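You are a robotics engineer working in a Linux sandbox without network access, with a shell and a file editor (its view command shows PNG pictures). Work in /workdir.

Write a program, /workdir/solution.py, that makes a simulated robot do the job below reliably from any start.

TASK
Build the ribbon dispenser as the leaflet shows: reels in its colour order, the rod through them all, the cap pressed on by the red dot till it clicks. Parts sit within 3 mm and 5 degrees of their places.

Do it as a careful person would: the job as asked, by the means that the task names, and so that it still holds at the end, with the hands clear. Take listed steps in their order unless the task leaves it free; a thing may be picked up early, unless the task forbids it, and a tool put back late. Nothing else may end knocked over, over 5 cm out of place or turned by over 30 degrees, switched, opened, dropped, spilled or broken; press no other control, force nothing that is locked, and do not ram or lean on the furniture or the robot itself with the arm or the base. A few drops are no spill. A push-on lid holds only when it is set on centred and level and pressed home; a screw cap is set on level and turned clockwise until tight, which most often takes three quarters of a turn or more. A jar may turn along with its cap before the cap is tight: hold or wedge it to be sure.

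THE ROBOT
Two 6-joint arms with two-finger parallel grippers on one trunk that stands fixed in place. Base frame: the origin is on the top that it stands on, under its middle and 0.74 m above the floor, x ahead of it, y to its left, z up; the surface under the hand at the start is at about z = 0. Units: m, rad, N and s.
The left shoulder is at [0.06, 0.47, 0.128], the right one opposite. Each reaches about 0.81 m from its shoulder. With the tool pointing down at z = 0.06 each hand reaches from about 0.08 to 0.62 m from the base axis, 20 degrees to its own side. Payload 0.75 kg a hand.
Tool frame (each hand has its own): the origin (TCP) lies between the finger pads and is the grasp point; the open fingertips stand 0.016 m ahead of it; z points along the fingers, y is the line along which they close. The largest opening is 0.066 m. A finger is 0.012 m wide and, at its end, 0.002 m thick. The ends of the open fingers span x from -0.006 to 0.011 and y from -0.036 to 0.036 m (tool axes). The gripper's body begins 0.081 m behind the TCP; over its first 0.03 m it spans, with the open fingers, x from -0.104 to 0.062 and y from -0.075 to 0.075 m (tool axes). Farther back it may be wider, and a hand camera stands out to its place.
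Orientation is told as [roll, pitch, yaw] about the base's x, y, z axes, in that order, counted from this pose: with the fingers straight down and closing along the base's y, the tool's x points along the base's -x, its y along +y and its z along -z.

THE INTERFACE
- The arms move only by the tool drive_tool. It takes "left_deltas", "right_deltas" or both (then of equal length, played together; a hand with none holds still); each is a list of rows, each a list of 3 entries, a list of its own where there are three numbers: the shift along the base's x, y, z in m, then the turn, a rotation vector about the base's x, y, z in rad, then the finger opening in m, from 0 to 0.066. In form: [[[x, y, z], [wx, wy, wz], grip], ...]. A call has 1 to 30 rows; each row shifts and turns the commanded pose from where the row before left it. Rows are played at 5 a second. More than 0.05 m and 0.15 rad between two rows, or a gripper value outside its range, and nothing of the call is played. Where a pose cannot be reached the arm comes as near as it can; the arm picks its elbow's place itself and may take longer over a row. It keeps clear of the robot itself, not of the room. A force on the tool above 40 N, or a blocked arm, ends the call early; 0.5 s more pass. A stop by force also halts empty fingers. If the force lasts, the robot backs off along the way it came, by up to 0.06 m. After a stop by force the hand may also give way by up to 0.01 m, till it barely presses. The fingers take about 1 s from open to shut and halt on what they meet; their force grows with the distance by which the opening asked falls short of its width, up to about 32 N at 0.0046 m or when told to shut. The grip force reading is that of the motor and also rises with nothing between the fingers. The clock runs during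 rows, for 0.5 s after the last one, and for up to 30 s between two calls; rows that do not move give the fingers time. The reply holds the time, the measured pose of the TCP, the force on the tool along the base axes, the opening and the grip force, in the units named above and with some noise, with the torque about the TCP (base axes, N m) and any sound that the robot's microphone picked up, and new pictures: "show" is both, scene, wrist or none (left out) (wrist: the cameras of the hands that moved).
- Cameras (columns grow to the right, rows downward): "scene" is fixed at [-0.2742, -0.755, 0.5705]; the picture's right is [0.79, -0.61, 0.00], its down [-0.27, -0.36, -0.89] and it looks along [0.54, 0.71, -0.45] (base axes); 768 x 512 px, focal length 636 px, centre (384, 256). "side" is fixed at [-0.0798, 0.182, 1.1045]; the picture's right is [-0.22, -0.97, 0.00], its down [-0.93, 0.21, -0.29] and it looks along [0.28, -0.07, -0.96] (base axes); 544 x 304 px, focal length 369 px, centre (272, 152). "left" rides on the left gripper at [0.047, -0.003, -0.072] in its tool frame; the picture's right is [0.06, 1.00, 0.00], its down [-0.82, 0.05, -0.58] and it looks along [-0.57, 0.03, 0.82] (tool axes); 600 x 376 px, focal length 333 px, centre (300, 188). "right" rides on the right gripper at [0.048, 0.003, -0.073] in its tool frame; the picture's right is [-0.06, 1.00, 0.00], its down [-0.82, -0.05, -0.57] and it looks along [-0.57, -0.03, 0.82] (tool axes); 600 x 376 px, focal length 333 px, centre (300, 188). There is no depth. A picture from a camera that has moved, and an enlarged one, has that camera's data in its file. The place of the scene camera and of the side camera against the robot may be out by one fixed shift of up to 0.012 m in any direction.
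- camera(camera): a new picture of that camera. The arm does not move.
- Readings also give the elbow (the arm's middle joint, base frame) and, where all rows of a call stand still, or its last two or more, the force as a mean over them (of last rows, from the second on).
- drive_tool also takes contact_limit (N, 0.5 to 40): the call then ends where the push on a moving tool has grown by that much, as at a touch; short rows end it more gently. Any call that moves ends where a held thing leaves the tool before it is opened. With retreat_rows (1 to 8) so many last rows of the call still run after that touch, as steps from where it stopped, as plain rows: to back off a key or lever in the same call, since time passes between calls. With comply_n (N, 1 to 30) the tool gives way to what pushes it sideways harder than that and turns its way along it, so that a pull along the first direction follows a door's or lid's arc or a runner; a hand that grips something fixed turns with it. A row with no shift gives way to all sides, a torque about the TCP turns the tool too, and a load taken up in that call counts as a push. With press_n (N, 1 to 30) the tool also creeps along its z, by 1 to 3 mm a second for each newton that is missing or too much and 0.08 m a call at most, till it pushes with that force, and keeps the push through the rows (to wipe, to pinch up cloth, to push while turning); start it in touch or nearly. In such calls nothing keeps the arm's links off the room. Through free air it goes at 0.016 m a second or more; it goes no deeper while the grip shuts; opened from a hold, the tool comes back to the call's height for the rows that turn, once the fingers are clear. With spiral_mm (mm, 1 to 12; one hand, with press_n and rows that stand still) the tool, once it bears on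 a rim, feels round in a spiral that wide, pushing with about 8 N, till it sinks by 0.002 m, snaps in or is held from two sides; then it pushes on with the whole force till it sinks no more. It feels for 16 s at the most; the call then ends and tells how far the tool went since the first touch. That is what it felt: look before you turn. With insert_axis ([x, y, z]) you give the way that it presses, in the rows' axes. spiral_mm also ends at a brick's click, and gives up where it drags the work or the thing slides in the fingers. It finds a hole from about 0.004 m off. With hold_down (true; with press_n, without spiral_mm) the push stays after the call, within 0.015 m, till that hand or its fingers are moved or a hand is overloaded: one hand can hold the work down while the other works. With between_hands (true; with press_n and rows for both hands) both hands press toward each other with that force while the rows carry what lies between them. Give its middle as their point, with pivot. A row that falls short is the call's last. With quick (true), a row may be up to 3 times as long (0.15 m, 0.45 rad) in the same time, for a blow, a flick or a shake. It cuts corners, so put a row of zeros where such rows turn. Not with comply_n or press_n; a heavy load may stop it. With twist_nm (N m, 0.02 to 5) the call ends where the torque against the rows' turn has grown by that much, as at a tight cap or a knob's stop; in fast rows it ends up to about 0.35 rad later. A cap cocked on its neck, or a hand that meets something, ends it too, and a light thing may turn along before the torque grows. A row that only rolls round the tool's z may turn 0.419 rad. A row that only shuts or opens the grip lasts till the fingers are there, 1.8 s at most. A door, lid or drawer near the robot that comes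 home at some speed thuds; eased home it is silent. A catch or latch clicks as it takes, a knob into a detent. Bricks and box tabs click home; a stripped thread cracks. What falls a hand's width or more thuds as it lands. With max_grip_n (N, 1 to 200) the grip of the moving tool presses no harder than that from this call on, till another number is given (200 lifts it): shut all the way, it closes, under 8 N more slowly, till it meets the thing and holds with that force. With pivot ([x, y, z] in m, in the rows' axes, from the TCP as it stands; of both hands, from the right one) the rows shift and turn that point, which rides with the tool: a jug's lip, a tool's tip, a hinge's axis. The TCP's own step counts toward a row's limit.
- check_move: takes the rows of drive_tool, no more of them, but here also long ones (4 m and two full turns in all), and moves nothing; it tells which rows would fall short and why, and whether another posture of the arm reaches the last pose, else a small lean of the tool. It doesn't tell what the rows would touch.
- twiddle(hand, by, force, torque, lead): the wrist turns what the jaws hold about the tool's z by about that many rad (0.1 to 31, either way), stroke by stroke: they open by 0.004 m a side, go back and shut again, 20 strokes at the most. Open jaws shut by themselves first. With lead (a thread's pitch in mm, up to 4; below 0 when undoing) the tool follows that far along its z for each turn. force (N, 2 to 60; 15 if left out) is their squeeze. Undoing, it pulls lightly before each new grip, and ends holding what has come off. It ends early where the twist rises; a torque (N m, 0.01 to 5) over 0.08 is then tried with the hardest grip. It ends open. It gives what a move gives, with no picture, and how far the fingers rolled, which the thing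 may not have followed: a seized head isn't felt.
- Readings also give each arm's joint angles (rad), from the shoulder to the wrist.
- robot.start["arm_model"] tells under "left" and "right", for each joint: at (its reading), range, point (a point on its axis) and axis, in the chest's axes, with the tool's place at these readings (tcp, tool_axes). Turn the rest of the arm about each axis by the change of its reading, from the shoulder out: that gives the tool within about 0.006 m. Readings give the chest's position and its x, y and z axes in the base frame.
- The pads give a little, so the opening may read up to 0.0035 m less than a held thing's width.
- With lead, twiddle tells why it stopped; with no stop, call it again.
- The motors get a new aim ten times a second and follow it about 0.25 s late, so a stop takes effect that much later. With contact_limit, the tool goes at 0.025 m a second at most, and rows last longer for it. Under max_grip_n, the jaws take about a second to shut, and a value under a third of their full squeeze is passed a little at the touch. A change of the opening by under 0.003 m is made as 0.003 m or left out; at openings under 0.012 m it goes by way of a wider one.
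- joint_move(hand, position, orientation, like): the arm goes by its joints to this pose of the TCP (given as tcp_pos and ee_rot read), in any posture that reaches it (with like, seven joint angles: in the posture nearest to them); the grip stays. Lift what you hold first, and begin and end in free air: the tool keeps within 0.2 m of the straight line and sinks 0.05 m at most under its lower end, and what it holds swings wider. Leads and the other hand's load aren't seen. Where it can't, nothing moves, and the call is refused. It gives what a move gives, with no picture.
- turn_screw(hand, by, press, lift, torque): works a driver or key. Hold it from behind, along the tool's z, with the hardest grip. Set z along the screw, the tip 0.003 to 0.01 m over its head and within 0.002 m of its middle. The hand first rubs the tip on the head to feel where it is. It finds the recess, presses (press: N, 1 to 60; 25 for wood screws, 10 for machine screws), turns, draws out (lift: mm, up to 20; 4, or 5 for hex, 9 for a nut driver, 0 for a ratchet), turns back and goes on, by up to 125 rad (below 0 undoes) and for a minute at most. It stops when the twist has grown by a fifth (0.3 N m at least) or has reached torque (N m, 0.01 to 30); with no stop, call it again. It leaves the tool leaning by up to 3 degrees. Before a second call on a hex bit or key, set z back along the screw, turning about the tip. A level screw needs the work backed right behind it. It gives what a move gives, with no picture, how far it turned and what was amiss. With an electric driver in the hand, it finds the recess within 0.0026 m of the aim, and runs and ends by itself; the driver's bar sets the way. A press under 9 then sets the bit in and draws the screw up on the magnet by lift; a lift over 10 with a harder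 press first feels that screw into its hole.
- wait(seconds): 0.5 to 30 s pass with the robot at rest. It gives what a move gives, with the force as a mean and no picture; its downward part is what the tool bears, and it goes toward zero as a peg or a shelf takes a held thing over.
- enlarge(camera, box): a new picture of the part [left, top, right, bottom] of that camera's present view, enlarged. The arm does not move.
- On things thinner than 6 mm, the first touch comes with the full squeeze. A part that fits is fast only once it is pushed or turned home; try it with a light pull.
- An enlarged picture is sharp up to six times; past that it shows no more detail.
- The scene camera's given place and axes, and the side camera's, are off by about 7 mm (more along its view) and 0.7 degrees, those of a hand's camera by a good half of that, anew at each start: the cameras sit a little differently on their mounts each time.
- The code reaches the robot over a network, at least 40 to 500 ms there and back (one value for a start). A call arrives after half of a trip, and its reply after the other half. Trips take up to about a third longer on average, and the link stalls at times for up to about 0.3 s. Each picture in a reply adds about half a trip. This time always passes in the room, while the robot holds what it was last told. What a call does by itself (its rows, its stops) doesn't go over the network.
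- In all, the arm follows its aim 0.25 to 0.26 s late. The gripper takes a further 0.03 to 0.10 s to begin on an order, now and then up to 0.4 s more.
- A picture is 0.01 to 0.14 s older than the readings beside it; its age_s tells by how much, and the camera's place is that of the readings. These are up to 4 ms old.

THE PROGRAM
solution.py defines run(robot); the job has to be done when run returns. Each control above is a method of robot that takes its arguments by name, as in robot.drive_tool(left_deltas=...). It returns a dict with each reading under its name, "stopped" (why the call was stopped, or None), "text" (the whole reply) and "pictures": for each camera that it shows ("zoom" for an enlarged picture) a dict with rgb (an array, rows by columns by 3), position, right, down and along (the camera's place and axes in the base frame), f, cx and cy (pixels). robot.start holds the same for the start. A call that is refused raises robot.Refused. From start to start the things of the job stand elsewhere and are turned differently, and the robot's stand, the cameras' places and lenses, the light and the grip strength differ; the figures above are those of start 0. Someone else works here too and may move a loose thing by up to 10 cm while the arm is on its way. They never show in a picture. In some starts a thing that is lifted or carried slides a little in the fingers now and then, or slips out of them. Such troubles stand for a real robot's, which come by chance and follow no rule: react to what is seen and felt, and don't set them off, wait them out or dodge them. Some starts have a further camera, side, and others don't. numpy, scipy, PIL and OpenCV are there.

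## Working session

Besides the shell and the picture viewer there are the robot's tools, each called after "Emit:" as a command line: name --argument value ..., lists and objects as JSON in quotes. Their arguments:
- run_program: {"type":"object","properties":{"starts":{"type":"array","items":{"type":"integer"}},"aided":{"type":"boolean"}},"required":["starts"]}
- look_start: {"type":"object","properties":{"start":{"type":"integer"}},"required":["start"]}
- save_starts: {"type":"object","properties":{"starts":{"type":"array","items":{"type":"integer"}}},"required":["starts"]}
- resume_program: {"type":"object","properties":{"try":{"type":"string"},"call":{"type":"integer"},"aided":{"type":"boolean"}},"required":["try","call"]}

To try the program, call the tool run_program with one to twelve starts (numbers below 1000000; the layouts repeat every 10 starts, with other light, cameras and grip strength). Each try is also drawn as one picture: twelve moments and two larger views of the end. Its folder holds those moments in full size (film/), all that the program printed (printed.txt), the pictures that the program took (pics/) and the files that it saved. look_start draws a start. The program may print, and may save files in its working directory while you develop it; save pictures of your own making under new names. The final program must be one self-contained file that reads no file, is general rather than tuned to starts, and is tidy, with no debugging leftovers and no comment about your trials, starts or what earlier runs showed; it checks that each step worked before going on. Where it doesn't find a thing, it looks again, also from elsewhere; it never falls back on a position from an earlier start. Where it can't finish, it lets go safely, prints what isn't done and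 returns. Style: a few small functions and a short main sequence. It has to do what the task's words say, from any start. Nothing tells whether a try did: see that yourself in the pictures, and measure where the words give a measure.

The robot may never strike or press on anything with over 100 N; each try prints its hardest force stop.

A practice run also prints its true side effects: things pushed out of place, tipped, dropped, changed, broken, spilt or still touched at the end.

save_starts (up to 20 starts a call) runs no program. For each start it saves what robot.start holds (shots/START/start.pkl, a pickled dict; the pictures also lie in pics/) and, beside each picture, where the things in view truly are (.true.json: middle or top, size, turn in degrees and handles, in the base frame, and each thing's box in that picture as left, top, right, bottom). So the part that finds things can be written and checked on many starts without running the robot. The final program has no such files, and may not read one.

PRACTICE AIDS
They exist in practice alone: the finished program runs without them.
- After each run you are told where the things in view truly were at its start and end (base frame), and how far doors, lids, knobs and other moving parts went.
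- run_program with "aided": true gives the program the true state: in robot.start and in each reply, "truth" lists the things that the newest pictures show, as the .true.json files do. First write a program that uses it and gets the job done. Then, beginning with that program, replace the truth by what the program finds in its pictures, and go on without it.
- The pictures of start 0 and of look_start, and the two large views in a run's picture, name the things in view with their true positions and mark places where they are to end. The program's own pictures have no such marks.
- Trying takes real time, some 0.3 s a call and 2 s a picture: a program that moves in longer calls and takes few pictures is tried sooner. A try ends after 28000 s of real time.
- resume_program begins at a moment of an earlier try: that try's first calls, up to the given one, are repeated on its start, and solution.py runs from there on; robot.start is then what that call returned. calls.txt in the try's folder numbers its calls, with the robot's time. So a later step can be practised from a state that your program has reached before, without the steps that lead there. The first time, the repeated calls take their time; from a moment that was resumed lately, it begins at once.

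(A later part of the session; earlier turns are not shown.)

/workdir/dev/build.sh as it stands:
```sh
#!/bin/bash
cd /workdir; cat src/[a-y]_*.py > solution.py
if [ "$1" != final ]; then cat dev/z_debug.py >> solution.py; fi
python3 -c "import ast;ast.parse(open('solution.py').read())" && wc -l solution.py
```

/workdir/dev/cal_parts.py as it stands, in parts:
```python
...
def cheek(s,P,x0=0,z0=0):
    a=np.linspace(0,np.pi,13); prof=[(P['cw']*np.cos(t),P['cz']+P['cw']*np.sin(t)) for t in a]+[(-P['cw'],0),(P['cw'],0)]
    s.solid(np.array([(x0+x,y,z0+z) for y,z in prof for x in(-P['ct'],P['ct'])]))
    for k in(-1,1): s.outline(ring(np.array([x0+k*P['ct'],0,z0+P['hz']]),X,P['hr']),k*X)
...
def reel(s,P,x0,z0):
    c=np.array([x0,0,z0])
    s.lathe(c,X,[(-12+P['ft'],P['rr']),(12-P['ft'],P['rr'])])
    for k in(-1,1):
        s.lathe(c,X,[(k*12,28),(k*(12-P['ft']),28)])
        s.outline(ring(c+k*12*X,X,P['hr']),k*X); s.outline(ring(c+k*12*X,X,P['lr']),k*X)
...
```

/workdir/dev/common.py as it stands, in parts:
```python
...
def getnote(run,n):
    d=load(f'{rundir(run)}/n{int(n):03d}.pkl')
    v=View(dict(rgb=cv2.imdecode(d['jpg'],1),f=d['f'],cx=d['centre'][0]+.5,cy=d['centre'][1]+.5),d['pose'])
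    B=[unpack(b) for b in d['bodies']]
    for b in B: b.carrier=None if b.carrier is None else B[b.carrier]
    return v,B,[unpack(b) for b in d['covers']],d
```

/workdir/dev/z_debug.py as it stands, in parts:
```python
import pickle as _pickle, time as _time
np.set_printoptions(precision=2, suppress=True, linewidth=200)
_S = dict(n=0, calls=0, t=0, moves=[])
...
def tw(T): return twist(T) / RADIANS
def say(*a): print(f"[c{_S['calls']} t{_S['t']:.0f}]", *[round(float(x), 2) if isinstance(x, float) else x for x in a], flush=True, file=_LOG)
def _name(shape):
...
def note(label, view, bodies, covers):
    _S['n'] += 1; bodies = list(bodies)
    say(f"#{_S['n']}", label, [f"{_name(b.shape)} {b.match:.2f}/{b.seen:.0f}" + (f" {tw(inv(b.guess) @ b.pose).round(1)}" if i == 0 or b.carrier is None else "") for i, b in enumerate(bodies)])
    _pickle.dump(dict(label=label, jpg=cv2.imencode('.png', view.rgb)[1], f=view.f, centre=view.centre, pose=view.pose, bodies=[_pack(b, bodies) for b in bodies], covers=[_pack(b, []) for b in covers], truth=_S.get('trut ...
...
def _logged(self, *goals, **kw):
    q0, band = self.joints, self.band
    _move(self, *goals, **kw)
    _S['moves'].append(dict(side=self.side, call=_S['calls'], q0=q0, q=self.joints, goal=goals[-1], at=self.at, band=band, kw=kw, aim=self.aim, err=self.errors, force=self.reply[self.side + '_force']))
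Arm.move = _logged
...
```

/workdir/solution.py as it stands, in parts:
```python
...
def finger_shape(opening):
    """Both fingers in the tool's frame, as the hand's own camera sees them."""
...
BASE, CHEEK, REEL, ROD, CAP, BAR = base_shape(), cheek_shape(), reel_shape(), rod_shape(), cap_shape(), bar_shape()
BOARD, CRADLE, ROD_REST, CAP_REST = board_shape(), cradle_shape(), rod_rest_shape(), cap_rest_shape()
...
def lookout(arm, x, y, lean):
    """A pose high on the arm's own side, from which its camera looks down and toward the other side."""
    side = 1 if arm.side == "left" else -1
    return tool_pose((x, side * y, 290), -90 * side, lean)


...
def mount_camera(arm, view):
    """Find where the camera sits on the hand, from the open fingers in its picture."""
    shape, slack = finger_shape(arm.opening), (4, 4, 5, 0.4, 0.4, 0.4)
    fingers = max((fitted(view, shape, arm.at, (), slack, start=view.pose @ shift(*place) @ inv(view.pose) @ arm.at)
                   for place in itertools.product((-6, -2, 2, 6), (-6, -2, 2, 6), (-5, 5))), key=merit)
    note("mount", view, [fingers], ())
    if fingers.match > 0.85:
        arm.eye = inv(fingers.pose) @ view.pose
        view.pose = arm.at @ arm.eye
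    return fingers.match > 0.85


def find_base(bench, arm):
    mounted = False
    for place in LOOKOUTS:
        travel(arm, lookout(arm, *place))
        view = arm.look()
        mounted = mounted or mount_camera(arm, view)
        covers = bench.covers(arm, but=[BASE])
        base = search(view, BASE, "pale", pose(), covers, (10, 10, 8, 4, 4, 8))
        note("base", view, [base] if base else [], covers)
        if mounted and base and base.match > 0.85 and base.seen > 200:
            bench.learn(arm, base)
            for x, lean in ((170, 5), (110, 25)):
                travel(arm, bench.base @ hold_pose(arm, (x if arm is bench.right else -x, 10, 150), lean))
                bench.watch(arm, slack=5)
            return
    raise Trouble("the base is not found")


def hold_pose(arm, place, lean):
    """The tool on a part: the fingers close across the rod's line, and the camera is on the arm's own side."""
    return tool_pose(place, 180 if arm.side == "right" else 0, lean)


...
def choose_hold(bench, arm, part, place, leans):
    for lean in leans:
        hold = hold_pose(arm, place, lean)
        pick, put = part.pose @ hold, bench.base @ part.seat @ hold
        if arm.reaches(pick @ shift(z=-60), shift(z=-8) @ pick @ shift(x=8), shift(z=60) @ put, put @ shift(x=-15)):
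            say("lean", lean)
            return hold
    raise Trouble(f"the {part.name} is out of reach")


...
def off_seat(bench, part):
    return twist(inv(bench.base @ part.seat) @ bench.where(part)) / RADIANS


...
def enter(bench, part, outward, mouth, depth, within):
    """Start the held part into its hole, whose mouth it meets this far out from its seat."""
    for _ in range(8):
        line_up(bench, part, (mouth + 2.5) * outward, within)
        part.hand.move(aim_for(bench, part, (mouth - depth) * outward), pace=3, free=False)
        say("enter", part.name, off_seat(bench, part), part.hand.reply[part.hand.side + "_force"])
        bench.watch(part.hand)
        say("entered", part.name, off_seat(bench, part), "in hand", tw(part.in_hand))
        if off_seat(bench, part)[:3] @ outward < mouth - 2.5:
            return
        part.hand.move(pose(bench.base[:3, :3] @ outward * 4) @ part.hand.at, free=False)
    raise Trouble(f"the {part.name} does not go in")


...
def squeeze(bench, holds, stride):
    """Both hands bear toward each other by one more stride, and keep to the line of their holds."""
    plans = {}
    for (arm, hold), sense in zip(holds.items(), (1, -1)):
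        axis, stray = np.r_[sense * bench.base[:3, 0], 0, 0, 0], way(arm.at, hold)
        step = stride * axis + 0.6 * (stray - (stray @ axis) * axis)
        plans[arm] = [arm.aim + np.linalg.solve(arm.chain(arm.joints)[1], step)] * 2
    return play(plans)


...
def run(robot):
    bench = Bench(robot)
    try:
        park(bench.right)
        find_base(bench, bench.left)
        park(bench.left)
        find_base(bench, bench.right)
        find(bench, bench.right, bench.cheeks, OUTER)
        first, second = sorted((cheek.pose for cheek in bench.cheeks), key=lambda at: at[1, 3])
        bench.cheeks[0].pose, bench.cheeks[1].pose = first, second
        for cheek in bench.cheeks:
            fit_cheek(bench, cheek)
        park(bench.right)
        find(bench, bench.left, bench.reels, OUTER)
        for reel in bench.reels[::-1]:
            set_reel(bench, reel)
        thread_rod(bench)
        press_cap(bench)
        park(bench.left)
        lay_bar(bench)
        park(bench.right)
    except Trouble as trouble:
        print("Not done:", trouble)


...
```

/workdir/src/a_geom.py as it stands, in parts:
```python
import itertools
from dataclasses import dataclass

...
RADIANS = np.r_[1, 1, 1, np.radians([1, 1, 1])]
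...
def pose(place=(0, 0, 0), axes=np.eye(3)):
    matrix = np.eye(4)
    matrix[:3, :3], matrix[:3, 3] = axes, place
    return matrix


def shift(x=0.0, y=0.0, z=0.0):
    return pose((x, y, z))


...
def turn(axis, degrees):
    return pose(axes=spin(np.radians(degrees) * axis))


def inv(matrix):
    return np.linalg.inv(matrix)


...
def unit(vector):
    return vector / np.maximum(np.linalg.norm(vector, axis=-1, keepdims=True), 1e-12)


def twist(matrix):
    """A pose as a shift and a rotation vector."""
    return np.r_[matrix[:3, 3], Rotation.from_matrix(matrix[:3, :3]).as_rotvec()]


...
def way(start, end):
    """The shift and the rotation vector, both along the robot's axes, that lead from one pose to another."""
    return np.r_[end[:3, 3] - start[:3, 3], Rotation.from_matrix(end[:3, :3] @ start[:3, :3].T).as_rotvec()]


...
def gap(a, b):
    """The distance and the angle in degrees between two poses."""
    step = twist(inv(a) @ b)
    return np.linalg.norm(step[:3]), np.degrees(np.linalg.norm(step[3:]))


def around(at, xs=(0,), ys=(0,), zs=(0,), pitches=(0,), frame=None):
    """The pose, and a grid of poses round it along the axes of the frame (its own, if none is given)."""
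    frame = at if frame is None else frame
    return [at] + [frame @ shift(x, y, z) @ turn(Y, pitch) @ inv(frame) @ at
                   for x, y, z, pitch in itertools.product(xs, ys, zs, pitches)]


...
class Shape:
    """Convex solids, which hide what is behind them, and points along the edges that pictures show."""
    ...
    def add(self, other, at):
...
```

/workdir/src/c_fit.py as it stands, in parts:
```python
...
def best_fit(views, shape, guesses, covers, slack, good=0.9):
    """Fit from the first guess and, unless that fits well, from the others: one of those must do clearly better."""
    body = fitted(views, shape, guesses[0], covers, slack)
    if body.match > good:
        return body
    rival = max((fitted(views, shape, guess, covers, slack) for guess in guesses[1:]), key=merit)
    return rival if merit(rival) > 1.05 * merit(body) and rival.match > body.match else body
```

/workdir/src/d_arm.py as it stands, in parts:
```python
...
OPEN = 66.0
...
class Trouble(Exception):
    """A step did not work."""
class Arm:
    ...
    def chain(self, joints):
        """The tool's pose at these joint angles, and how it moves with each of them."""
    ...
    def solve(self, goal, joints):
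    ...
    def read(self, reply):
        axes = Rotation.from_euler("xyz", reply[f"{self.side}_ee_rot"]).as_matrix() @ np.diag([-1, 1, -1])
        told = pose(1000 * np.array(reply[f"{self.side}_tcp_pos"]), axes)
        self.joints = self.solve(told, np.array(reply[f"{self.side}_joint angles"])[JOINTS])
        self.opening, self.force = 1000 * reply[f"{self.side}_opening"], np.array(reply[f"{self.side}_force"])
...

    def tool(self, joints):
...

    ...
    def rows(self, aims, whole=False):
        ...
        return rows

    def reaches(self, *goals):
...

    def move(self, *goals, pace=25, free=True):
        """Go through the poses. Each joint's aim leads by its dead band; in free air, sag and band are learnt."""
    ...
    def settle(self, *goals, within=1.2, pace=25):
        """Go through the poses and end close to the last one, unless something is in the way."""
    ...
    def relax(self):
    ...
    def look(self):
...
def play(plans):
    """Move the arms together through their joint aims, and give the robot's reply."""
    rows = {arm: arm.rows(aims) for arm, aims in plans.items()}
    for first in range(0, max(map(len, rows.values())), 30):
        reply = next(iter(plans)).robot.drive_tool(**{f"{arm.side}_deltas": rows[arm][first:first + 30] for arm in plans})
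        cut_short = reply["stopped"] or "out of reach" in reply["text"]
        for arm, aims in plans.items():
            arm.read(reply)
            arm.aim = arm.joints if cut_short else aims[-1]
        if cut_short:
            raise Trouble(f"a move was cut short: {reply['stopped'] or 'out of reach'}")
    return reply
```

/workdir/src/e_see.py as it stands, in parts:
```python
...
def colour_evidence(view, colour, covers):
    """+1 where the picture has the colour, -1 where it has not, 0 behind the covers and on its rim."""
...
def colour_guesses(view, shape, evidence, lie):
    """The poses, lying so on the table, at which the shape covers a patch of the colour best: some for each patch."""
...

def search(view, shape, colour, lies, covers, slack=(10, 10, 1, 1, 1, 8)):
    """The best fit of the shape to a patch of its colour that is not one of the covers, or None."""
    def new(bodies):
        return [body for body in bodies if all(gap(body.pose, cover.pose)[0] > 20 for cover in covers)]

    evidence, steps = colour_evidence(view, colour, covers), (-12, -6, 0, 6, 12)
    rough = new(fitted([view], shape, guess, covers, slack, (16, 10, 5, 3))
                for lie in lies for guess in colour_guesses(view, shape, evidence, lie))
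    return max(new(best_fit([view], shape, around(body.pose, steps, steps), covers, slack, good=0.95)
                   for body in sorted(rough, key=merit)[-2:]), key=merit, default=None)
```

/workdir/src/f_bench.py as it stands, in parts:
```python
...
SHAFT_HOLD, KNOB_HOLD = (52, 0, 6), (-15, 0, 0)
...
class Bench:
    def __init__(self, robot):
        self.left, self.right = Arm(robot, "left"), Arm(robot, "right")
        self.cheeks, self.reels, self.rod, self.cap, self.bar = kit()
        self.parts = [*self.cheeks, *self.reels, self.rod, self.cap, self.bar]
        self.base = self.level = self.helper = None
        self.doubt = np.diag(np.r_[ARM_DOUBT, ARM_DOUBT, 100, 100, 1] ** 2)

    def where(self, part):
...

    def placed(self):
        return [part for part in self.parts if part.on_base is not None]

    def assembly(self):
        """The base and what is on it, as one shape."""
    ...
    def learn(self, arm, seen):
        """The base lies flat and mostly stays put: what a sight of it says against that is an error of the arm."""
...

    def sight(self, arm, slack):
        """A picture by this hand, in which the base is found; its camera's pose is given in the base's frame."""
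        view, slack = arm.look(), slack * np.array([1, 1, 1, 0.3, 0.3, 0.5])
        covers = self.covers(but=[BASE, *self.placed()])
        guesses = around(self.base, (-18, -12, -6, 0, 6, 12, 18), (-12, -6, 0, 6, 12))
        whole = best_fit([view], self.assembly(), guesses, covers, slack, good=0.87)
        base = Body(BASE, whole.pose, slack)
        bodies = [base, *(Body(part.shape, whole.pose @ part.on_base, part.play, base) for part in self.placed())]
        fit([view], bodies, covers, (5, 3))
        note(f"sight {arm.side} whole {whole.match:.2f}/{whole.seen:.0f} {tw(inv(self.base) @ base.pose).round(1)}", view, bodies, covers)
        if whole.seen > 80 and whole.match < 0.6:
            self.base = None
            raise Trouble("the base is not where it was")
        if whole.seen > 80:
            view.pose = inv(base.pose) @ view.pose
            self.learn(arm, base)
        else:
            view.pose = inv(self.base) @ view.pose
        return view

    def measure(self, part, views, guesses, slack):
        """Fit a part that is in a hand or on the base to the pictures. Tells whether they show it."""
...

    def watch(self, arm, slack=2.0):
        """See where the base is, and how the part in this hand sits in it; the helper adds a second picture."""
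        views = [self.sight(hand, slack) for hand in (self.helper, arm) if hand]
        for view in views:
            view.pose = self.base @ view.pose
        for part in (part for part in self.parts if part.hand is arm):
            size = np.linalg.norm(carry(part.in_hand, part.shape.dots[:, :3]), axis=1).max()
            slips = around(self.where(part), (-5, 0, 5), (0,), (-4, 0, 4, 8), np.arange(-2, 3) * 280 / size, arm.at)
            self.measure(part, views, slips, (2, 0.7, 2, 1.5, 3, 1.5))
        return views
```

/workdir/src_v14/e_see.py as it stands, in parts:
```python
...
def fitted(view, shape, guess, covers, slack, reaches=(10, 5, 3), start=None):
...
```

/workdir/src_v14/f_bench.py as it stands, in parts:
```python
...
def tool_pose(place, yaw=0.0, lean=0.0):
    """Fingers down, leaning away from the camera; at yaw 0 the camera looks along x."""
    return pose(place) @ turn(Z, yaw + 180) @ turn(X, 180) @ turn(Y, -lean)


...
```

```bash
cd /workdir; python3 - <<'E'
p='src/f_bench.py'; s=open(p).read()
s=s.replace("self.base = self.level = self.helper = None\n","self.base, self.level, self.helper, self.lost = None, None, None, True\n")
s=s.replace("""            self.base = None
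            raise Trouble""","""            self.lost = True
            raise Trouble""")
s=s.replace("""    def placed(self):""","""    def off_seat(self, part):
        \"\"\"How far the part is from its place, in millimetres and degrees.\"\"\"
        return twist(inv(self.base @ part.seat) @ self.where(part)) / RADIANS

    def threaded(self, part):
        return part is self.rod and self.off_seat(part)[0] > -183 and np.linalg.norm(self.off_seat(part)[1:3]) < 15

    def placed(self):""")
s=s.replace("for part in (part for part in self.parts if part.hand is arm):","for part in (part for part in self.parts if part.hand is arm and not self.threaded(part)):")
s=s.replace("""        if whole.seen > 80 and whole.match < 0.6:
            self.lost = True
            raise Trouble("the base is not where it was")
        if whole.seen > 80:
            view.pose = inv(base.pose) @ view.pose
            self.learn(arm, base)
        else:
            view.pose = inv(self.base) @ view.pose
        return view
""","""        if whole.match < 0.6:
            self.lost = True
            raise Trouble("the base is not where it was")
        view.pose = inv(base.pose) @ view.pose
        self.learn(arm, base)
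        return view
""")
s=s.replace("def sight(self, arm, slack):","def sight(self, arm, slack=2):").replace("def watch(self, arm, slack=2.0):","def watch(self, arm):").replace("self.sight(hand, slack)","self.sight(hand)")
open(p,'w').write(s)

p='src/e_see.py'; s=open(p).read()
a=s.index('def search(')
s=s[:a]+'''def search(view, shape, colour, height, covers, slack=(10, 10, 1, 1, 1, 8), whole=None):
    """The best fit of the shape (or of a whole that it carries) to a patch of its colour, apart from the covers."""
    def new(bodies):
        return [body for body in bodies if all(gap(body.pose, cover.pose)[0] > 20 for cover in covers)]

    guesses = colour_guesses(view, shape, colour_evidence(view, colour, covers), shift(z=height))
    rough = new(fitted([view], whole or shape, guess, covers, slack, (16, 10, 5, 3)) for guess in guesses)
    steps = (-12, -6, 0, 6, 12)
    return max(new(best_fit([view], body.shape, around(body.pose, steps, steps), covers, slack, good=0.95)
                   for body in sorted(rough, key=merit)[-2:]), key=merit, default=None)
'''
open(p,'w').write(s)

p='src/d_arm.py'; s=open(p).read()
s=s.replace('''    rows = {arm: arm.rows(aims) for arm, aims in plans.items()}
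    for first in range(0, max(map(len, rows.values())), 30):
        reply = next(iter(plans)).robot.drive_tool(**{f"{arm.side}_deltas": rows[arm][first:first + 30] for arm in plans})
''','''    robot, rows = next(iter(plans)).robot, {arm: arm.rows(aims) for arm, aims in plans.items()}
    for first in range(0, max(map(len, rows.values())), 30):
        reply = robot.drive_tool(**{f"{arm.side}_deltas": rows[arm][first:first + 30] for arm in plans})
''').replace('''    """Move the arms together through their joint aims, and give the robot's reply."""''','''    """Move the arms together through their joint aims."""''').replace('''or 'out of reach'}")
    return reply
''','''or 'out of reach'}")
''')
open(p,'w').write(s)
E
cat > src/g_job.py <<'E'


# ---------------------------------------------------------------- getting about

def tool_pose(place, yaw=0.0, lean=0.0):
    """Fingers down, leaning away from the camera; at yaw 0 the camera looks along x."""
    return pose(place) @ turn(Z, yaw + 180) @ turn(X, 180) @ turn(Y, -lean)


def hold_pose(arm, place, lean):
    """The tool on a part: the fingers close across the rod's line, and the camera is on the arm's own side."""
    return tool_pose(place, 180 if arm.side == "right" else 0, lean)


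def lookout(arm, x, y, lean):
    """A pose high on the arm's own side, from which its camera looks down and toward the other side."""
    side = 1 if arm.side == "left" else -1
    return tool_pose((x, side * y, 290), -90 * side, lean)


def raised(at, height=135):
    return shift(z=max(0, height - at[2, 3])) @ at


def travel(arm, goal, height=135):
    """Go up, across and down to the goal, or straight there if it is close."""
    if gap(arm.at, goal)[0] > 25:
        arm.move(raised(arm.at, height), raised(goal, height))
    arm.settle(goal, within=2.5)


def park(arm):
    if gap(arm.at, lookout(arm, 250, 440, 0))[0] > 40:
        travel(arm, lookout(arm, 250, 440, 0))


# ---------------------------------------------------------------- looking for things

MIDDLE, OUTER, INNER, NEAR = (180, 260, -10), (240, 380, -22), (240, 250, -22), (70, 270, -22)
LOOKOUTS = [MIDDLE, INNER, NEAR, OUTER, (290, 200, -12), (110, 160, -15)]
RESTS = {ROD: (ROD_REST, shift(-85.5, 0, 24)), BAR: (BOARD, shift(65, 0, 24))}


def mount_camera(arm, view):
    """Find where the camera sits on the hand, from the open fingers in its picture."""
    guesses = around(arm.at, (-6, -2, 2, 6), (-6, -2, 2, 6), (-5, 5), frame=view.pose)
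    fingers = max((fitted([view], finger_shape(arm.opening), guess, (), (4, 4, 5, 0.4, 0.4, 0.4)) for guess in guesses),
                  key=merit)
    note("mount", view, [fingers], ())
    if fingers.match > 0.85:
        arm.eye, arm.mounted = inv(fingers.pose) @ view.pose, True
        view.pose = arm.at @ arm.eye


def find_base(bench, arm):
    """Find the base, then see it from two more sides, which also shows the errors of this arm."""
    bench.lost = True
    for place in LOOKOUTS:
        travel(arm, lookout(arm, *place))
        view = arm.look()
        if not arm.mounted:
            mount_camera(arm, view)
        covers = bench.covers(but=[BASE, *bench.placed()])
        base = search(view, BASE, "pale", 0, covers, (10, 10, 8, 4, 4, 8), bench.assembly())
        note("base", view, [base] if base else [], covers)
        if arm.mounted and base and base.match > 0.8 and base.seen > 200:
            bench.learn(arm, base)
            for x, lean in ((170, 5), (110, 25)):
                travel(arm, bench.base @ hold_pose(arm, (x if arm is bench.right else -x, 10, 150), lean))
                bench.sight(arm, slack=5)
            bench.lost = False
            return
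    raise Trouble("the base is not found")


def on_rest(view, part, rest, covers):
    """The part, fitted where it would lie on this rest, either way round."""
    guesses = [rest.pose @ turn(Z, yaw) @ RESTS[part.shape][1] for yaw in (0, 180)]
    return max((fitted([view], part.shape, guess, covers, (3, 1.5, 0.3, 1, 0.2, 1)) for guess in guesses), key=merit)


def recognise(bench, view, part):
    """The pose of a loose part, if the picture shows it; one that is the same both ways round points to the right."""
    covers = bench.covers(but=[part])
    if part.shape in RESTS:
        rest = search(view, RESTS[part.shape][0], "dark", 0, covers)
        note("rest", view, [rest] if rest else [], covers)
        body = on_rest(view, part, rest, covers) if rest and rest.match > 0.8 else None
    else:
        body = search(view, part.shape, part.colour, part.heights[0], covers)
    note(part.name, view, [body] if body else [], covers)
    if not body or body.match < 0.7 or body.seen < 25:
        return None
    return body.pose @ turn(Z, 180) if body.pose[1, 0] > 0 and part is not bench.rod else body.pose


def find(bench, arm, part):
    """Look from one place after another for the part, and for others like it."""
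    first = NEAR if part in (bench.rod, bench.cap) else OUTER
    for place in sorted(LOOKOUTS, key=lambda place: place != first):
        travel(arm, lookout(arm, *place))
        view = arm.look()
        for other in bench.parts:
            if other.shape is part.shape and bench.where(other) is None:
                other.pose = recognise(bench, view, other)
        if part.pose is not None:
            return
    raise Trouble(f"the {part.name} is not found")


def look_closely(bench, arm, part):
    """The pose of the loose part under the hand, or None if it is not there."""
    view, covers, steps, slack = arm.look(), bench.covers(but=[part]), (-10, -5, 0, 5, 10), (5, 5, 3, 1, 1, 4)
    if part is bench.rod:
        rest = best_fit([view], ROD_REST, around(part.pose @ inv(RESTS[ROD][1]), steps, steps), bench.covers(), slack)
        note("pick rest", view, [rest], bench.covers())
        body = on_rest(view, part, rest, covers)
    else:
        body = best_fit([view], part.shape, around(part.pose, steps, steps, np.subtract(part.heights, part.pose[2, 3])),
                        covers, slack)
    note(f"pick {part.name} {tw(inv(part.pose) @ body.pose).round(1)} z {body.pose[2, 3]:.1f}", view, [body], covers)
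    return body.pose if body.match > 0.6 else None


def post_helper(bench):
    """The right hand's camera watches the rod's tip from the side, as the left one can't tell how high it is."""
    for x, y, z in ((60, 110, 210), (90, 100, 200), (120, 80, 190)):
        goal = bench.base @ tool_pose((x, y, z), np.degrees(np.arctan2(10 - y, -110 - x)), 10)
        if bench.right.reaches(goal):
            travel(bench.right, goal)
            bench.helper = bench.right
            return


# ---------------------------------------------------------------- handling

NUDGES = [(0, 0), (0, 0), (0.7, 0), (-0.7, 0), (0, 0.7), (0, -0.7), (1.4, 0), (-1.4, 0)]


def choose_hold(bench, arm, part):
    """The tool's pose on the part and in the room, such that the arm reaches both the part and its seat."""
    for margin, (place, lean, roll) in itertools.product((10, 4, 0), part.holds):
        hold = hold_pose(arm, place, lean)
        grasp, seat = part.pose @ turn(X, roll) @ hold, bench.base @ part.seat
        ends = [pose(reach * unit((at[:3, 3] - arm.pivots[0]) * [1, 1, 0])) @ at
                for at in (grasp, seat @ shift(*part.clear) @ hold, seat @ hold) for reach in (-margin, margin)]
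        if arm.reaches(raised(grasp @ shift(z=-60)), grasp @ shift(z=-60), *ends):
            say("hold", place, lean, roll, "margin", margin)
            return hold, grasp
    raise Trouble(f"the {part.name} is out of reach")


def approach(bench, arm, part):
    """Bring the open hand over the part, until a close look shows it where it was thought to be."""
    arm.grip = OPEN
    for attempt in range(6):
        if part.pose is None:
            find(bench, arm, part)
        hold, grasp = choose_hold(bench, arm, part)
        if attempt and np.all(np.less(gap(arm.at, grasp @ shift(z=-60)), (9, 6))):
            return hold, grasp
        travel(arm, grasp @ shift(z=-60))
        part.pose = look_closely(bench, arm, part)
    raise Trouble(f"the {part.name} is not where it was seen")


def grasp_at(arm, grasp, width):
    arm.grip = min(OPEN, width + 20)
    arm.settle(grasp @ shift(z=-40), within=1.5)
    arm.settle(grasp, pace=12)
    arm.fingers(0)
    say("grip", arm.opening, tw(inv(grasp) @ arm.at))
    if not width - 7 < arm.opening < width + 3:
        raise Trouble("the fingers did not get hold")


def pick(bench, arm, part):
    hold, grasp = approach(bench, arm, part)
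    grasp_at(arm, grasp, part.width)
    part.hand, part.in_hand, part.taken = arm, inv(hold), (arm.joints, hold)
    arm.move(shift(z=15) @ arm.at, shift(z=15) @ arm.at @ shift(z=-40), pace=8, free=False)


def back_off(arm, opening):
    arm.fingers(opening)
    arm.move(arm.at @ shift(z=-60), pace=15, free=False)
    arm.grip = OPEN


def let_go(bench, part, opening):
    arm = part.hand
    part.on_base, part.hand = inv(bench.base) @ bench.where(part), None
    back_off(arm, opening)


def put_back(part):
    """Set the held part down where it was taken from."""
    arm, (joints, hold) = part.hand, part.taken
    goal = shift(z=3) @ arm.tool(joints) @ pose(inv(hold)[:3, 3] - part.in_hand[:3, 3])
    travel(arm, shift(z=15) @ goal @ shift(z=-40))
    arm.settle(shift(z=15) @ goal)
    arm.move(goal, pace=5, free=False)
    part.hand = None
    back_off(arm, min(OPEN, part.width + 20))


def aim_for(bench, part, offset):
    """The tool's pose at which the held part has this pose, counted from its seat."""
    goal = bench.base @ part.seat @ offset @ inv(part.in_hand)
    if not -14 < np.degrees(np.arcsin(-goal[2, 0])) < 37:
        raise Trouble(f"the {part.name} has turned too far in the fingers")
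    return goal


def bring(bench, arm, part):
    """Take the part, unless it is in the hand already, and hold it clear of its seat."""
    if not part.hand:
        pick(bench, arm, part)
    travel(arm, aim_for(bench, part, shift(*part.clear)))
    bench.watch(arm)


def line_up(bench, part, offset, within):
    """Bring the held part to this pose, counted from its seat, and correct by what the cameras see."""
    for _ in range(3):
        part.hand.settle(aim_for(bench, part, offset), within=within, pace=12)
        bench.watch(part.hand)
        miss = bench.off_seat(part) - twist(offset) / RADIANS
        say("line up", part.name, offset[:3, 3], miss, "in hand", tw(part.in_hand))
        if np.abs(miss).max() < 1.3 * within:
            return


def enter(bench, part, outward, mouth, depth, within):
    """Start the held part into its hole, whose mouth it meets this far out from its seat."""
    arm = part.hand
    for pitch, yaw in NUDGES:
        nudge = turn(Y, pitch) @ turn(Z, yaw)
        line_up(bench, part, pose((mouth + 3) * outward) @ nudge, within)
        arm.move(aim_for(bench, part, pose((mouth - depth) * outward) @ nudge), pace=3, free=False)
        say("enter", part.name, bench.off_seat(part), arm.force)
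        bench.watch(arm)
        say("entered", part.name, bench.off_seat(part), "in hand", tw(part.in_hand))
        if bench.off_seat(part)[:3] @ outward < mouth - 0.4 * depth:
            return
        arm.move(pose(bench.base[:3, :3] @ outward * 4) @ arm.at, free=False)
    raise Trouble(f"the {part.name} does not go in")


def lower(bench, part, height):
    """Push the held part down its hole until it is no higher than this above its seat."""
    for extra in (1.5, 2, 4, 6):
        if bench.off_seat(part)[2] > height:
            part.hand.move(aim_for(bench, part, shift(z=height - extra)), pace=3, free=False)
            say("lower", bench.off_seat(part), part.hand.force)


def slide(bench, rod, end):
    """Push the rod on in short steps, and see after each that the base has not gone along with it."""
    start = bench.off_seat(rod)[0]
    for x in np.linspace(start, end, int(abs(end - start) / 24) + 2)[1:]:
        rod.hand.move(aim_for(bench, rod, shift(x)), pace=6)
        say("slide", x, bench.off_seat(rod), rod.hand.force)
        bench.sight(rod.hand)
        say("slid", x, bench.off_seat(rod))
        if bench.off_seat(rod)[0] < x - 6:
            raise Trouble("the rod is stuck")


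def check_seat(bench, arm, part):
    """Look at a part that was let go; if it is not in its place, it counts as loose again."""
    released, part.on_base = part.on_base, part.seat
    travel(arm, bench.base @ part.seat @ inv(part.in_hand) @ shift(z=-70))
    views = bench.watch(arm)
    guesses = [*around(bench.base @ part.seat, zs=(5, 10)), bench.base @ released]
    shown = bench.measure(part, views, guesses, np.maximum(part.play, 3 * np.eye(6)[2]))
    say("placed", part.name, shown, bench.off_seat(part))
    if not shown or np.any(np.abs(bench.off_seat(part)) > (4, 2.5, 2.5, 5, 5, 5)):
        part.pose, part.on_base = bench.where(part) if shown else None, None
        raise Trouble(f"the {part.name} is not in its place")
    part.on_base = part.seat


# ---------------------------------------------------------------- the steps of the leaflet

def fit_cheek(bench, arm, cheek):
    if cheek.on_base is None:
        bring(bench, arm, cheek)
        line_up(bench, cheek, shift(cheek.clear[0] / 2, 0, 22), 2)
        enter(bench, cheek, Z, 10, 7, 0.7)
        lower(bench, cheek, 0.5)
        let_go(bench, cheek, OPEN)
    check_seat(bench, arm, cheek)


def set_reel(bench, arm, reel):
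    if reel.on_base is None:
        bring(bench, arm, reel)
        line_up(bench, reel, shift(reel.clear[0], 0, 14), 2)
        arm.settle(aim_for(bench, reel, shift(z=10)))
        arm.settle(aim_for(bench, reel, shift(z=1.5)), pace=5)
        lower(bench, reel, 0.5)
        let_go(bench, reel, OPEN)
    check_seat(bench, arm, reel)


def start_rod(bench, arm, rod):
    """Thread the rod, held by its shaft, until the fingers are close to the cheek."""
    if rod.on_base is None:
        if not rod.hand:
            pick(bench, arm, rod)
        post_helper(bench)
        travel(arm, aim_for(bench, rod, shift(rod.clear[0], 0, 45)), height=100)
        bench.watch(arm)
        line_up(bench, rod, shift(*rod.clear), 1.5)
        enter(bench, rod, -X, 187, 9, 0.9)
        slide(bench, rod, -14 - inv(rod.in_hand)[0, 3])
        let_go(bench, rod, 30)


def hold_knob(bench, arm, rod):
    hold = hold_pose(arm, KNOB_HOLD, 20)
    travel(arm, bench.where(rod) @ hold @ shift(z=-50), height=100)
    views = bench.watch(arm)
    if not bench.measure(rod, views, around(bench.where(rod), (-6, 0, 6), pitches=(-2, 0, 2)), rod.play):
        raise Trouble("the rod is not where it was left")
    say("rod", bench.off_seat(rod))
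    grasp_at(arm, bench.where(rod) @ hold, 22)
    rod.hand, rod.in_hand, rod.on_base = arm, inv(arm.at) @ bench.where(rod), None


def push_rod(bench, arm, rod):
    """Push the rod by its knob through the far cheek, and keep hold of it."""
    if not rod.hand:
        hold_knob(bench, arm, rod)
    if bench.off_seat(rod)[0] < -23:
        slide(bench, rod, -33)
        enter(bench, rod, -X, 27, 9, 1)
    slide(bench, rod, -0.5)
    bench.helper = None


def squeeze(bench, holds, stride):
    """Both hands bear toward each other by one more stride, and keep to the line of their holds."""
    plans = {}
    for (arm, hold), sense in zip(holds.items(), (1, -1)):
        axis, stray = np.r_[sense * bench.base[:3, 0], 0, 0, 0], way(arm.at, hold)
        step = stride * axis + 0.6 * (stray - (stray @ axis) * axis)
        plans[arm] = [arm.aim + np.linalg.solve(arm.chain(arm.joints)[1], step)] * 2
    play(plans)


def press_cap(bench, arm, cap):
    """Press the cap onto the rod, against the hand that holds the knob, until it clicks."""
    if cap.on_base is not None or (cap.hand and arm.clicked):
        return
    if not bench.rod.hand:
        push_rod(bench, bench.left, bench.rod)
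    bring(bench, arm, cap)
    arm.clicked = False
    enter(bench, cap, X, 14.5, 7.5, 0.8)
    holds = {hand: hand.at for hand in (bench.left, bench.right)}
    for _ in range(20):
        if arm.clicked or max(np.linalg.norm(hand.force) for hand in holds) > 36:
            break
        squeeze(bench, holds, 1.3)
        say("press", bench.off_seat(bench.rod), bench.off_seat(cap), *(hand.force @ bench.base[:3, :3] for hand in holds))
    play({hand: [hand.aim + share * (hand.joints + hand.sag - hand.aim) for share in (0.3, 0.6, 1, 1)] for hand in holds})
    if not arm.clicked:
        raise Trouble("the cap did not click")


def release_rod(bench, arm, cap):
    for part in (cap, bench.rod):
        if part.hand:
            let_go(bench, part, 40)
    bench.rod.on_base = bench.rod.seat
    check_seat(bench, arm, cap)


def lay_bar(bench, arm, bar):
    """The reels leave no room for the fingers further down, so the bar slides the last of the way by itself."""
    if bar.on_base is None:
        bring(bench, arm, bar)
        enter(bench, bar, Z, 14, 7, 0.8)
        lower(bench, bar, 8)
        let_go(bench, bar, 21)
    check_seat(bench, arm, bar)


# ---------------------------------------------------------------- carrying on after trouble

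def withdraw(bench, part):
    """Draw the held part back along the line of its seat, if it is on that line."""
    offset, outward = bench.off_seat(part)[:3], unit(np.array(part.clear))
    left = (part.clear - offset) @ outward
    if left > 0 and np.linalg.norm(np.cross(offset, outward)) < 15:
        part.hand.move(pose(bench.base[:3, :3] @ outward * left) @ part.hand.at, pace=8, free=False)


def recover(bench, arm, part):
    """Stop pushing, and get the hand and what it holds clear."""
    for hand in (bench.left, bench.right):
        hand.relax()
    for held in (held for held in bench.parts if held.hand and held.hand.opening < 2.5):
        held.on_base = inv(bench.base) @ bench.where(held) if bench.threaded(held) else None
        held.hand = held.pose = None
    if not part.hand:
        if arm.at[2, 3] < 100:
            back_off(arm, min(OPEN, max(arm.opening, part.width) + 10))
    elif part is bench.rod and part.in_hand[0, 3] > 0:
        let_go(bench, part, 40)
    elif not (part is bench.cap and arm.clicked):
        withdraw(bench, part)
        if part.shape in (REEL, CAP):
            put_back(part)


def prepare(bench, arm):
    other = bench.left if arm is bench.right else bench.right
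    if other is not bench.helper and all(part.hand is not other for part in bench.parts):
        park(other)
    if bench.lost or not arm.mounted:
        find_base(bench, arm)


def persist(bench, step, arm, part):
    """Do one step; after trouble, get clear and try again. Tells whether it is done."""
    for attempt in range(5):
        try:
            if attempt:
                recover(bench, arm, part)
            prepare(bench, arm)
            step(bench, arm, part)
            return True
        except Trouble as trouble:
            say("TROUBLE", part.name, trouble)
            print(f"Trouble with the {part.name}: {trouble}")
    return False


def clear_away(bench):
    """Set down what is still held, and take both hands out of the way."""
    for part in (part for part in bench.parts[::-1] if part.hand):
        with suppress(Trouble):
            recover(bench, part.hand, part)
            if part.hand and part is bench.cap:
                let_go(bench, part, 40)
            elif part.hand:
                put_back(part)
    for arm in (bench.left, bench.right):
        with suppress(Trouble):
            park(arm)


def run(robot):
    bench = Bench(robot)
    left, right = bench.left, bench.right
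    steps = [*((fit_cheek, right, cheek) for cheek in bench.cheeks),
             *((set_reel, left, reel) for reel in bench.reels[::-1]),
             (start_rod, left, bench.rod), (push_rod, left, bench.rod),
             (press_cap, right, bench.cap), (release_rod, right, bench.cap), (lay_bar, right, bench.bar)]
    while steps and persist(bench, *steps[0]):
        steps.pop(0)
    clear_away(bench)
    print("Not done: " + ", ".join(dict.fromkeys(part.name for _, _, part in steps)) if steps else "Done.")
E
sed -i 's/^from dataclasses import dataclass/from contextlib import suppress\nfrom dataclasses import dataclass/' src/a_geom.py
python3 - <<'E'
p='/workdir/dev/z_debug.py'; s=open(p).read()
s=s.replace("force=self.reply[self.side + '_force']","force=self.force, sag=self.sag")
s=s.replace("np.set_printoptions(precision=2, suppress=True, linewidth=200)","np.set_printoptions(precision=2, suppress=True, linewidth=200, legacy='1.25')")
s=s.replace("f\"[c{_S['calls']} t{_S['t']:.0f}]\"","f\"[c{_S['calls']} t{_S['t']:.0f} p{_time.process_time():.0f}]\"")
open(p,'w').write(s)
E
dev/build.sh; python3 -c "import numpy; print(numpy.__version__)"; python3 -m pyflakes solution.py 2>&1 | head
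cat > dev/t_sight.py <<'E'
from common import *
import time
for a in sys.argv[1:]:
    r,n=a.split(':'); v,B,C,d=getnote(r,n)
    base=B[0]; whole=Shape().add(BASE,pose())
    for b in B[1:]:
        if b.carrier is not None: whole.add(b.shape,inv(base.pose)@b.pose)
        else: C.append(b)
    t=time.time()
    if d['label']=='base':
        w=search(v,BASE,'pale',0,C,(10,10,8,4,4,8),whole)
    else:
        w=best_fit([v],whole,around(base.guess,(-18,-12,-6,0,6,12,18),(-12,-6,0,6,12)),C,5*np.array([1,1,1,.3,.3,.5]),good=0.87)
    print(a,d['label'],len(B),'old %.2f/%.0f'%(base.match,base.seen),'new %.2f/%.0f'%(w.match,w.seen),tw(inv(base.pose)@w.pose),'%.1fs'%(time.time()-t))
E
cd dev; python3 t_sight.py 014_start23:{2,3,4,6,7,8,12} 014_start27:{6,7,8} 014_start25:{2,3,4} 014_start29:{2,3,4} 014_start24:{30,40,50,55,60,65}
```

```text
1251 solution.py
2.3.5
python3.13: No module named pyflakes
014_start23:2 base 1 old 0.97/297 new 0.97/300 [ 0.18 -0.09 -0.21 -0.02 -0.04  0.01] 1.6s
014_start23:3 watch 1 old 0.97/449 new 0.97/449 [ 0.  0.  0. -0. -0. -0.] 0.0s
014_start23:4 watch 1 old 0.97/487 new 0.97/487 [ 0.  0.  0. -0.  0.  0.] 0.0s
014_start23:6 base 1 old 0.98/351 new 0.98/351 [ 0.04 -0.04  0.07 -0.06 -0.02 -0.  ] 1.0s
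014_start23:7 watch 1 old 0.81/479 new 0.98/466 [-10.94  -0.32   0.72  -1.26   0.73  -0.04] 1.1s
014_start23:8 watch 1 old 0.48/466 new 0.98/468 [-15.73  -6.71  -3.14  -0.77   1.45   0.41] 0.9s
014_start23:12 watch 2 old 0.29/174 new 0.92/177 [ -6.01 -12.99  -1.95  -1.73  -0.05   0.33] 0.4s
014_start27:6 base 1 old 0.96/343 new 0.95/343 [ 0.12 -0.03  0.15 -0.03 -0.04 -0.01] 1.6s
014_start27:7 watch 1 old 0.83/461 new 0.95/471 [-2.02  0.09  2.76  0.3   2.71 -0.03] 1.1s
014_start27:8 watch 1 old 0.93/497 new 0.93/497 [-0.  0.  0. -0.  0. -0.] 0.0s
014_start25:2 base 1 old 0.96/308 new 0.96/308 [ 0.11 -0.07 -0.13 -0.02 -0.02  0.01] 2.4s
014_start25:3 watch 1 old 0.71/455 new 0.97/475 [-13.06  -0.07   0.44  -0.33   0.01   0.01] 1.1s
014_start25:4 watch 1 old 0.37/468 new 0.96/443 [-16.12  -4.01   0.     0.65  -2.15   3.81] 0.9s
014_start29:2 base 1 old 0.97/351 new 0.97/351 [-0.02  0.01  0.01  0.04  0.01 -0.01] 1.6s
014_start29:3 watch 1 old 0.70/452 new 0.95/472 [-13.03  -0.11   0.36  -0.43   0.04   0.01] 1.1s
014_start29:4 watch 1 old 0.73/471 new 0.96/434 [-12.09  -0.03   0.1   -0.07   0.38   0.01] 1.0s
014_start24:30 watch 4 old 0.98/223 new 0.96/634 [ 0.01  0.   -0.    0.   -0.   -0.  ] 0.0s
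014_start24:40 watch 7 old 0.94/140 new 0.96/200 [-0.01 -0.   -0.01 -0.01  0.03  0.01] 0.1s
014_start24:50 watch 8 old 0.77/95 new 0.84/328 [-0.01  0.12 -0.05  0.13  0.03  0.08] 4.6s
014_start24:55 watch 8 old 0.95/17 new 0.98/388 [ 0.06 -0.07  0.04 -0.09 -0.02  0.01] 0.1s
014_start24:60 pick cap 1 old 0.88/81 new 0.17/617 [-10.59  -0.78   1.76   0.01   0.59  -0.24] 1.5s
014_start24:65 watch 8 old 0.97/238 new 0.98/1052 [-0.    0.    0.    0.01  0.   -0.  ] 0.2s
```

```bash
cd /workdir; dev/build.sh; python3 -c "
import runpy,os
os.makedirs('/tmp/x',exist_ok=True); os.chdir('/tmp/x')
g=runpy.run_path('/workdir/solution.py'); print('imports ok', [k for k in ('run','persist','check_seat') if k in g])"; rm -rf src_v18; cp -r src src_v18
```

```text
1251 solution.py
imports ok ['run', 'persist', 'check_seat']
```

Emit:
run_program --starts '[23,26,21]' --aided true

```text
start 23: the program ran to its end; ended at 922 s after 425 calls; force stops 0; side effects: rd cheek1 is still touched; rd rod is still touched; picture: runs/018_start23/film.png
truly, at the start (base frame, m): dispenser base middle [0.176, -0.06, 0.018], turned -63.0 degrees; dispenser cheek middle [0.262, -0.234, 0.043], turned -106.0 degrees; dispenser cheek middle [0.245, -0.292, 0.043], turned -106.0 degrees; red satin reel middle [0.162, 0.17, 0.038], turned -104.0 degrees; yellow satin reel middle [0.191, 0.287, 0.038], turned -104.0 degrees; green satin reel middle [0.147, 0.112, 0.038], turned -104.0 degrees; blue satin reel middle [0.176, 0.228, 0.038], turned -104.0 degrees; guide bar middle [0.217, -0.388, 0.024], turned -106.0 degrees; reel rod middle [0.003, 0.222, 0.024], turned -32.0 degrees; red rod cap middle [0.1, -0.238, 0.02], turned 82.0 degrees; leaflet middle [0.427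, -0.042, 0.133], turned -92.0 degrees; reel cradle middle [0.169, 0.199, 0.008], turned -104.0 degrees; orange overlock cone middle [0.53, 0.405, 0.051], turned -90.0 degrees; cap rest middle [0.1, -0.238, 0.006], turned -98.0 degrees; parts board middle [0.236, -0.325, 0.009], turned -106.0 degrees; rod rest middle [0.002, 0.218, 0.012], turned -122.0 degrees
truly, at the end (base frame, m): dispenser base middle [0.084, 0.106, 0.018], turned -62.0 degrees; dispenser cheek middle [0.021, 0.209, 0.031], turned -109.0 degrees; dispenser cheek middle [-0.001, 0.071, 0.029], turned -91.0 degrees; red satin reel middle [0.008, 0.168, 0.047], turned -119.0 degrees; yellow satin reel middle [-0.026, 0.163, 0.036], turned -119.0 degrees; green satin reel middle [-0.022, 0.125, 0.029], turned -91.0 degrees; blue satin reel middle [-0.017, 0.094, 0.029], turned -91.0 degrees; guide bar middle [0.217, -0.388, 0.024], turned -106.0 degrees; reel rod middle [0.246, 0.37, 0.229], turned 64.0 degrees; red rod cap middle [0.093, -0.239, 0.02], turned -14.0 degrees; parts board middle [0.236, -0.325, 0.009], turned -106.0 degrees; reel cradle middle [0.161, 0.316, 0.008], turned -123.0 degrees; orange overlock cone middle [0.53, 0.405, 0.051], turned -90.0 degrees; cap rest middle [0.092, -0.241, 0.006], turned -105.0 degrees
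Trouble with the cap: the base is not where it was
Trouble with the cap: the base is not found
Trouble with the cap: the base is not found
Trouble with the cap: the fingers did not get hold
Trouble with the cap: the fingers did not get hold
Not done: cap, guide bar

start 26: the program ran to its end; ended at 1113 s after 615 calls; force stops 0; side effects: none; picture: runs/018_start26/film.png
truly, at the start (base frame, m): dispenser base middle [0.181, 0.062, 0.018], turned -87.0 degrees; dispenser cheek middle [0.186, -0.1, 0.043], turned -91.0 degrees; dispenser cheek middle [0.184, -0.16, 0.043], turned -91.0 degrees; red satin reel middle [0.188, 0.317, 0.038], turned -101.0 degrees; yellow satin reel middle [0.211, 0.435, 0.038], turned -101.0 degrees; green satin reel middle [0.177, 0.258, 0.038], turned -101.0 degrees; blue satin reel middle [0.2, 0.376, 0.038], turned -101.0 degrees; guide bar middle [0.183, -0.26, 0.024], turned -91.0 degrees; reel rod middle [0.01, 0.242, 0.024], turned 7.0 degrees; red rod cap middle [0.098, -0.172, 0.02], turned 127.0 degrees; orange overlock cone middle [0.53, 0.505, 0.051], turned -90.0 degrees; reel cradle middle [0.194, 0.347, 0.008], turned -101.0 degrees; teal overlock cone middle [0.55, 0.58, 0.051], turned -90.0 degrees; parts board middle [0.184, -0.195, 0.009], turned -91.0 degrees
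truly, at the end (base frame, m): dispenser base middle [0.182, 0.044, 0.018], turned -88.0 degrees; dispenser cheek middle [0.195, -0.035, 0.042], turned -88.0 degrees; dispenser cheek middle [0.189, 0.124, 0.042], turned -88.0 degrees; red satin reel middle [0.19, 0.103, 0.048], turned -88.0 degrees; yellow satin reel middle [0.191, 0.062, 0.048], turned -88.0 degrees; green satin reel middle [0.193, 0.023, 0.048], turned -88.0 degrees; blue satin reel middle [0.194, -0.014, 0.048], turned -88.0 degrees; guide bar middle [0.218, -0.263, 0.024], turned -93.0 degrees; reel rod middle [0.191, 0.051, 0.048], turned 2.0 degrees; red rod cap middle [0.196, -0.054, 0.048], turned -178.0 degrees; reel cradle middle [0.191, 0.347, 0.008], turned -102.0 degrees; orange overlock cone middle [0.53, 0.505, 0.051], turned -90.0 degrees; parts board middle [0.183, -0.195, 0.009], turned -91.0 degrees; teal overlock cone middle [0.55, 0.58, 0.051], turned -90.0 degrees; cap rest middle [0.096, -0.173, 0.006], turned -53.0 degrees; rod rest middle [0.01, 0.237, 0.012], turned -83.0 degrees
Trouble with the cap: the cap did not click
Trouble with the cap: the cap did not click
Trouble with the guide bar: a move was cut short: stopped in row 11 (right hand): the held thing left the tool; the commanded pose is now the measured one
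Trouble with the guide bar: the guide bar is not found
Trouble with the guide bar: the guide bar is not found
Trouble with the guide bar: the guide bar is not found
Trouble with the guide bar: the guide bar is not found
Not done: guide bar

start 21: the program ran to its end; ended at 629 s after 304 calls; force stops 0; side effects: none; picture: runs/018_start21/film.png
truly, at the start (base frame, m): dispenser base middle [0.183, -0.087, 0.018], turned -89.0 degrees; dispenser cheek middle [0.308, -0.195, 0.043], turned -88.0 degrees; dispenser cheek middle [0.31, -0.255, 0.043], turned -88.0 degrees; red satin reel middle [0.168, 0.205, 0.038], turned -99.0 degrees; yellow satin reel middle [0.186, 0.323, 0.038], turned -99.0 degrees; green satin reel middle [0.159, 0.146, 0.038], turned -99.0 degrees; blue satin reel middle [0.177, 0.264, 0.038], turned -99.0 degrees; guide bar middle [0.313, -0.355, 0.024], turned -88.0 degrees; reel rod middle [0.022, 0.214, 0.024], turned 8.0 degrees; red rod cap middle [0.024, -0.224, 0.02], turned 115.0 degrees; leaflet middle [0.417, 0.077, 0.133], turned -93.0 degrees; reel cradle middle [0.173, 0.235, 0.008], turned -99.0 degrees; parts board middle [0.311, -0.29, 0.009], turned -88.0 degrees; orange overlock cone middle [0.53, 0.405, 0.051], turned -90.0 degrees; teal overlock cone middle [0.55, 0.48, 0.051], turned -90.0 degrees; rod rest middle [0.024, 0.21, 0.012], turned -82.0 degrees
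truly, at the end (base frame, m): dispenser base middle [0.181, -0.088, 0.018], turned -89.0 degrees; dispenser cheek middle [0.192, -0.168, 0.042], turned -89.0 degrees; dispenser cheek middle [0.19, -0.007, 0.042], turned -89.0 degrees; red satin reel middle [0.166, 0.205, 0.038], turned -98.0 degrees; yellow satin reel middle [0.19, -0.041, 0.042], turned 91.0 degrees; green satin reel middle [0.192, -0.108, 0.048], turned -89.0 degrees; blue satin reel middle [0.192, -0.148, 0.048], turned -89.0 degrees; guide bar middle [0.313, -0.355, 0.024], turned -88.0 degrees; reel rod middle [0.022, 0.214, 0.024], turned 8.0 degrees; red rod cap middle [0.024, -0.224, 0.02], turned 115.0 degrees; parts board middle [0.311, -0.29, 0.009], turned -88.0 degrees; reel cradle middle [0.17, 0.235, 0.008], turned -98.0 degrees; orange overlock cone middle [0.53, 0.405, 0.051], turned -90.0 degrees; teal overlock cone middle [0.55, 0.48, 0.051], turned -90.0 degrees; cap rest middle [0.024, -0.224, 0.006], turned -65.0 degrees; rod rest middle [0.024, 0.21, 0.012], turned -82.0 degrees
Trouble with the yellow reel: the yellow reel is not in its place
Trouble with the yellow reel: the yellow reel is not found
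Trouble with the yellow reel: the yellow reel is not found
Trouble with the yellow reel: the yellow reel is not found
Trouble with the yellow reel: the yellow reel is not found
Not done: yellow reel, red reel, rod, cap, guide bar
```

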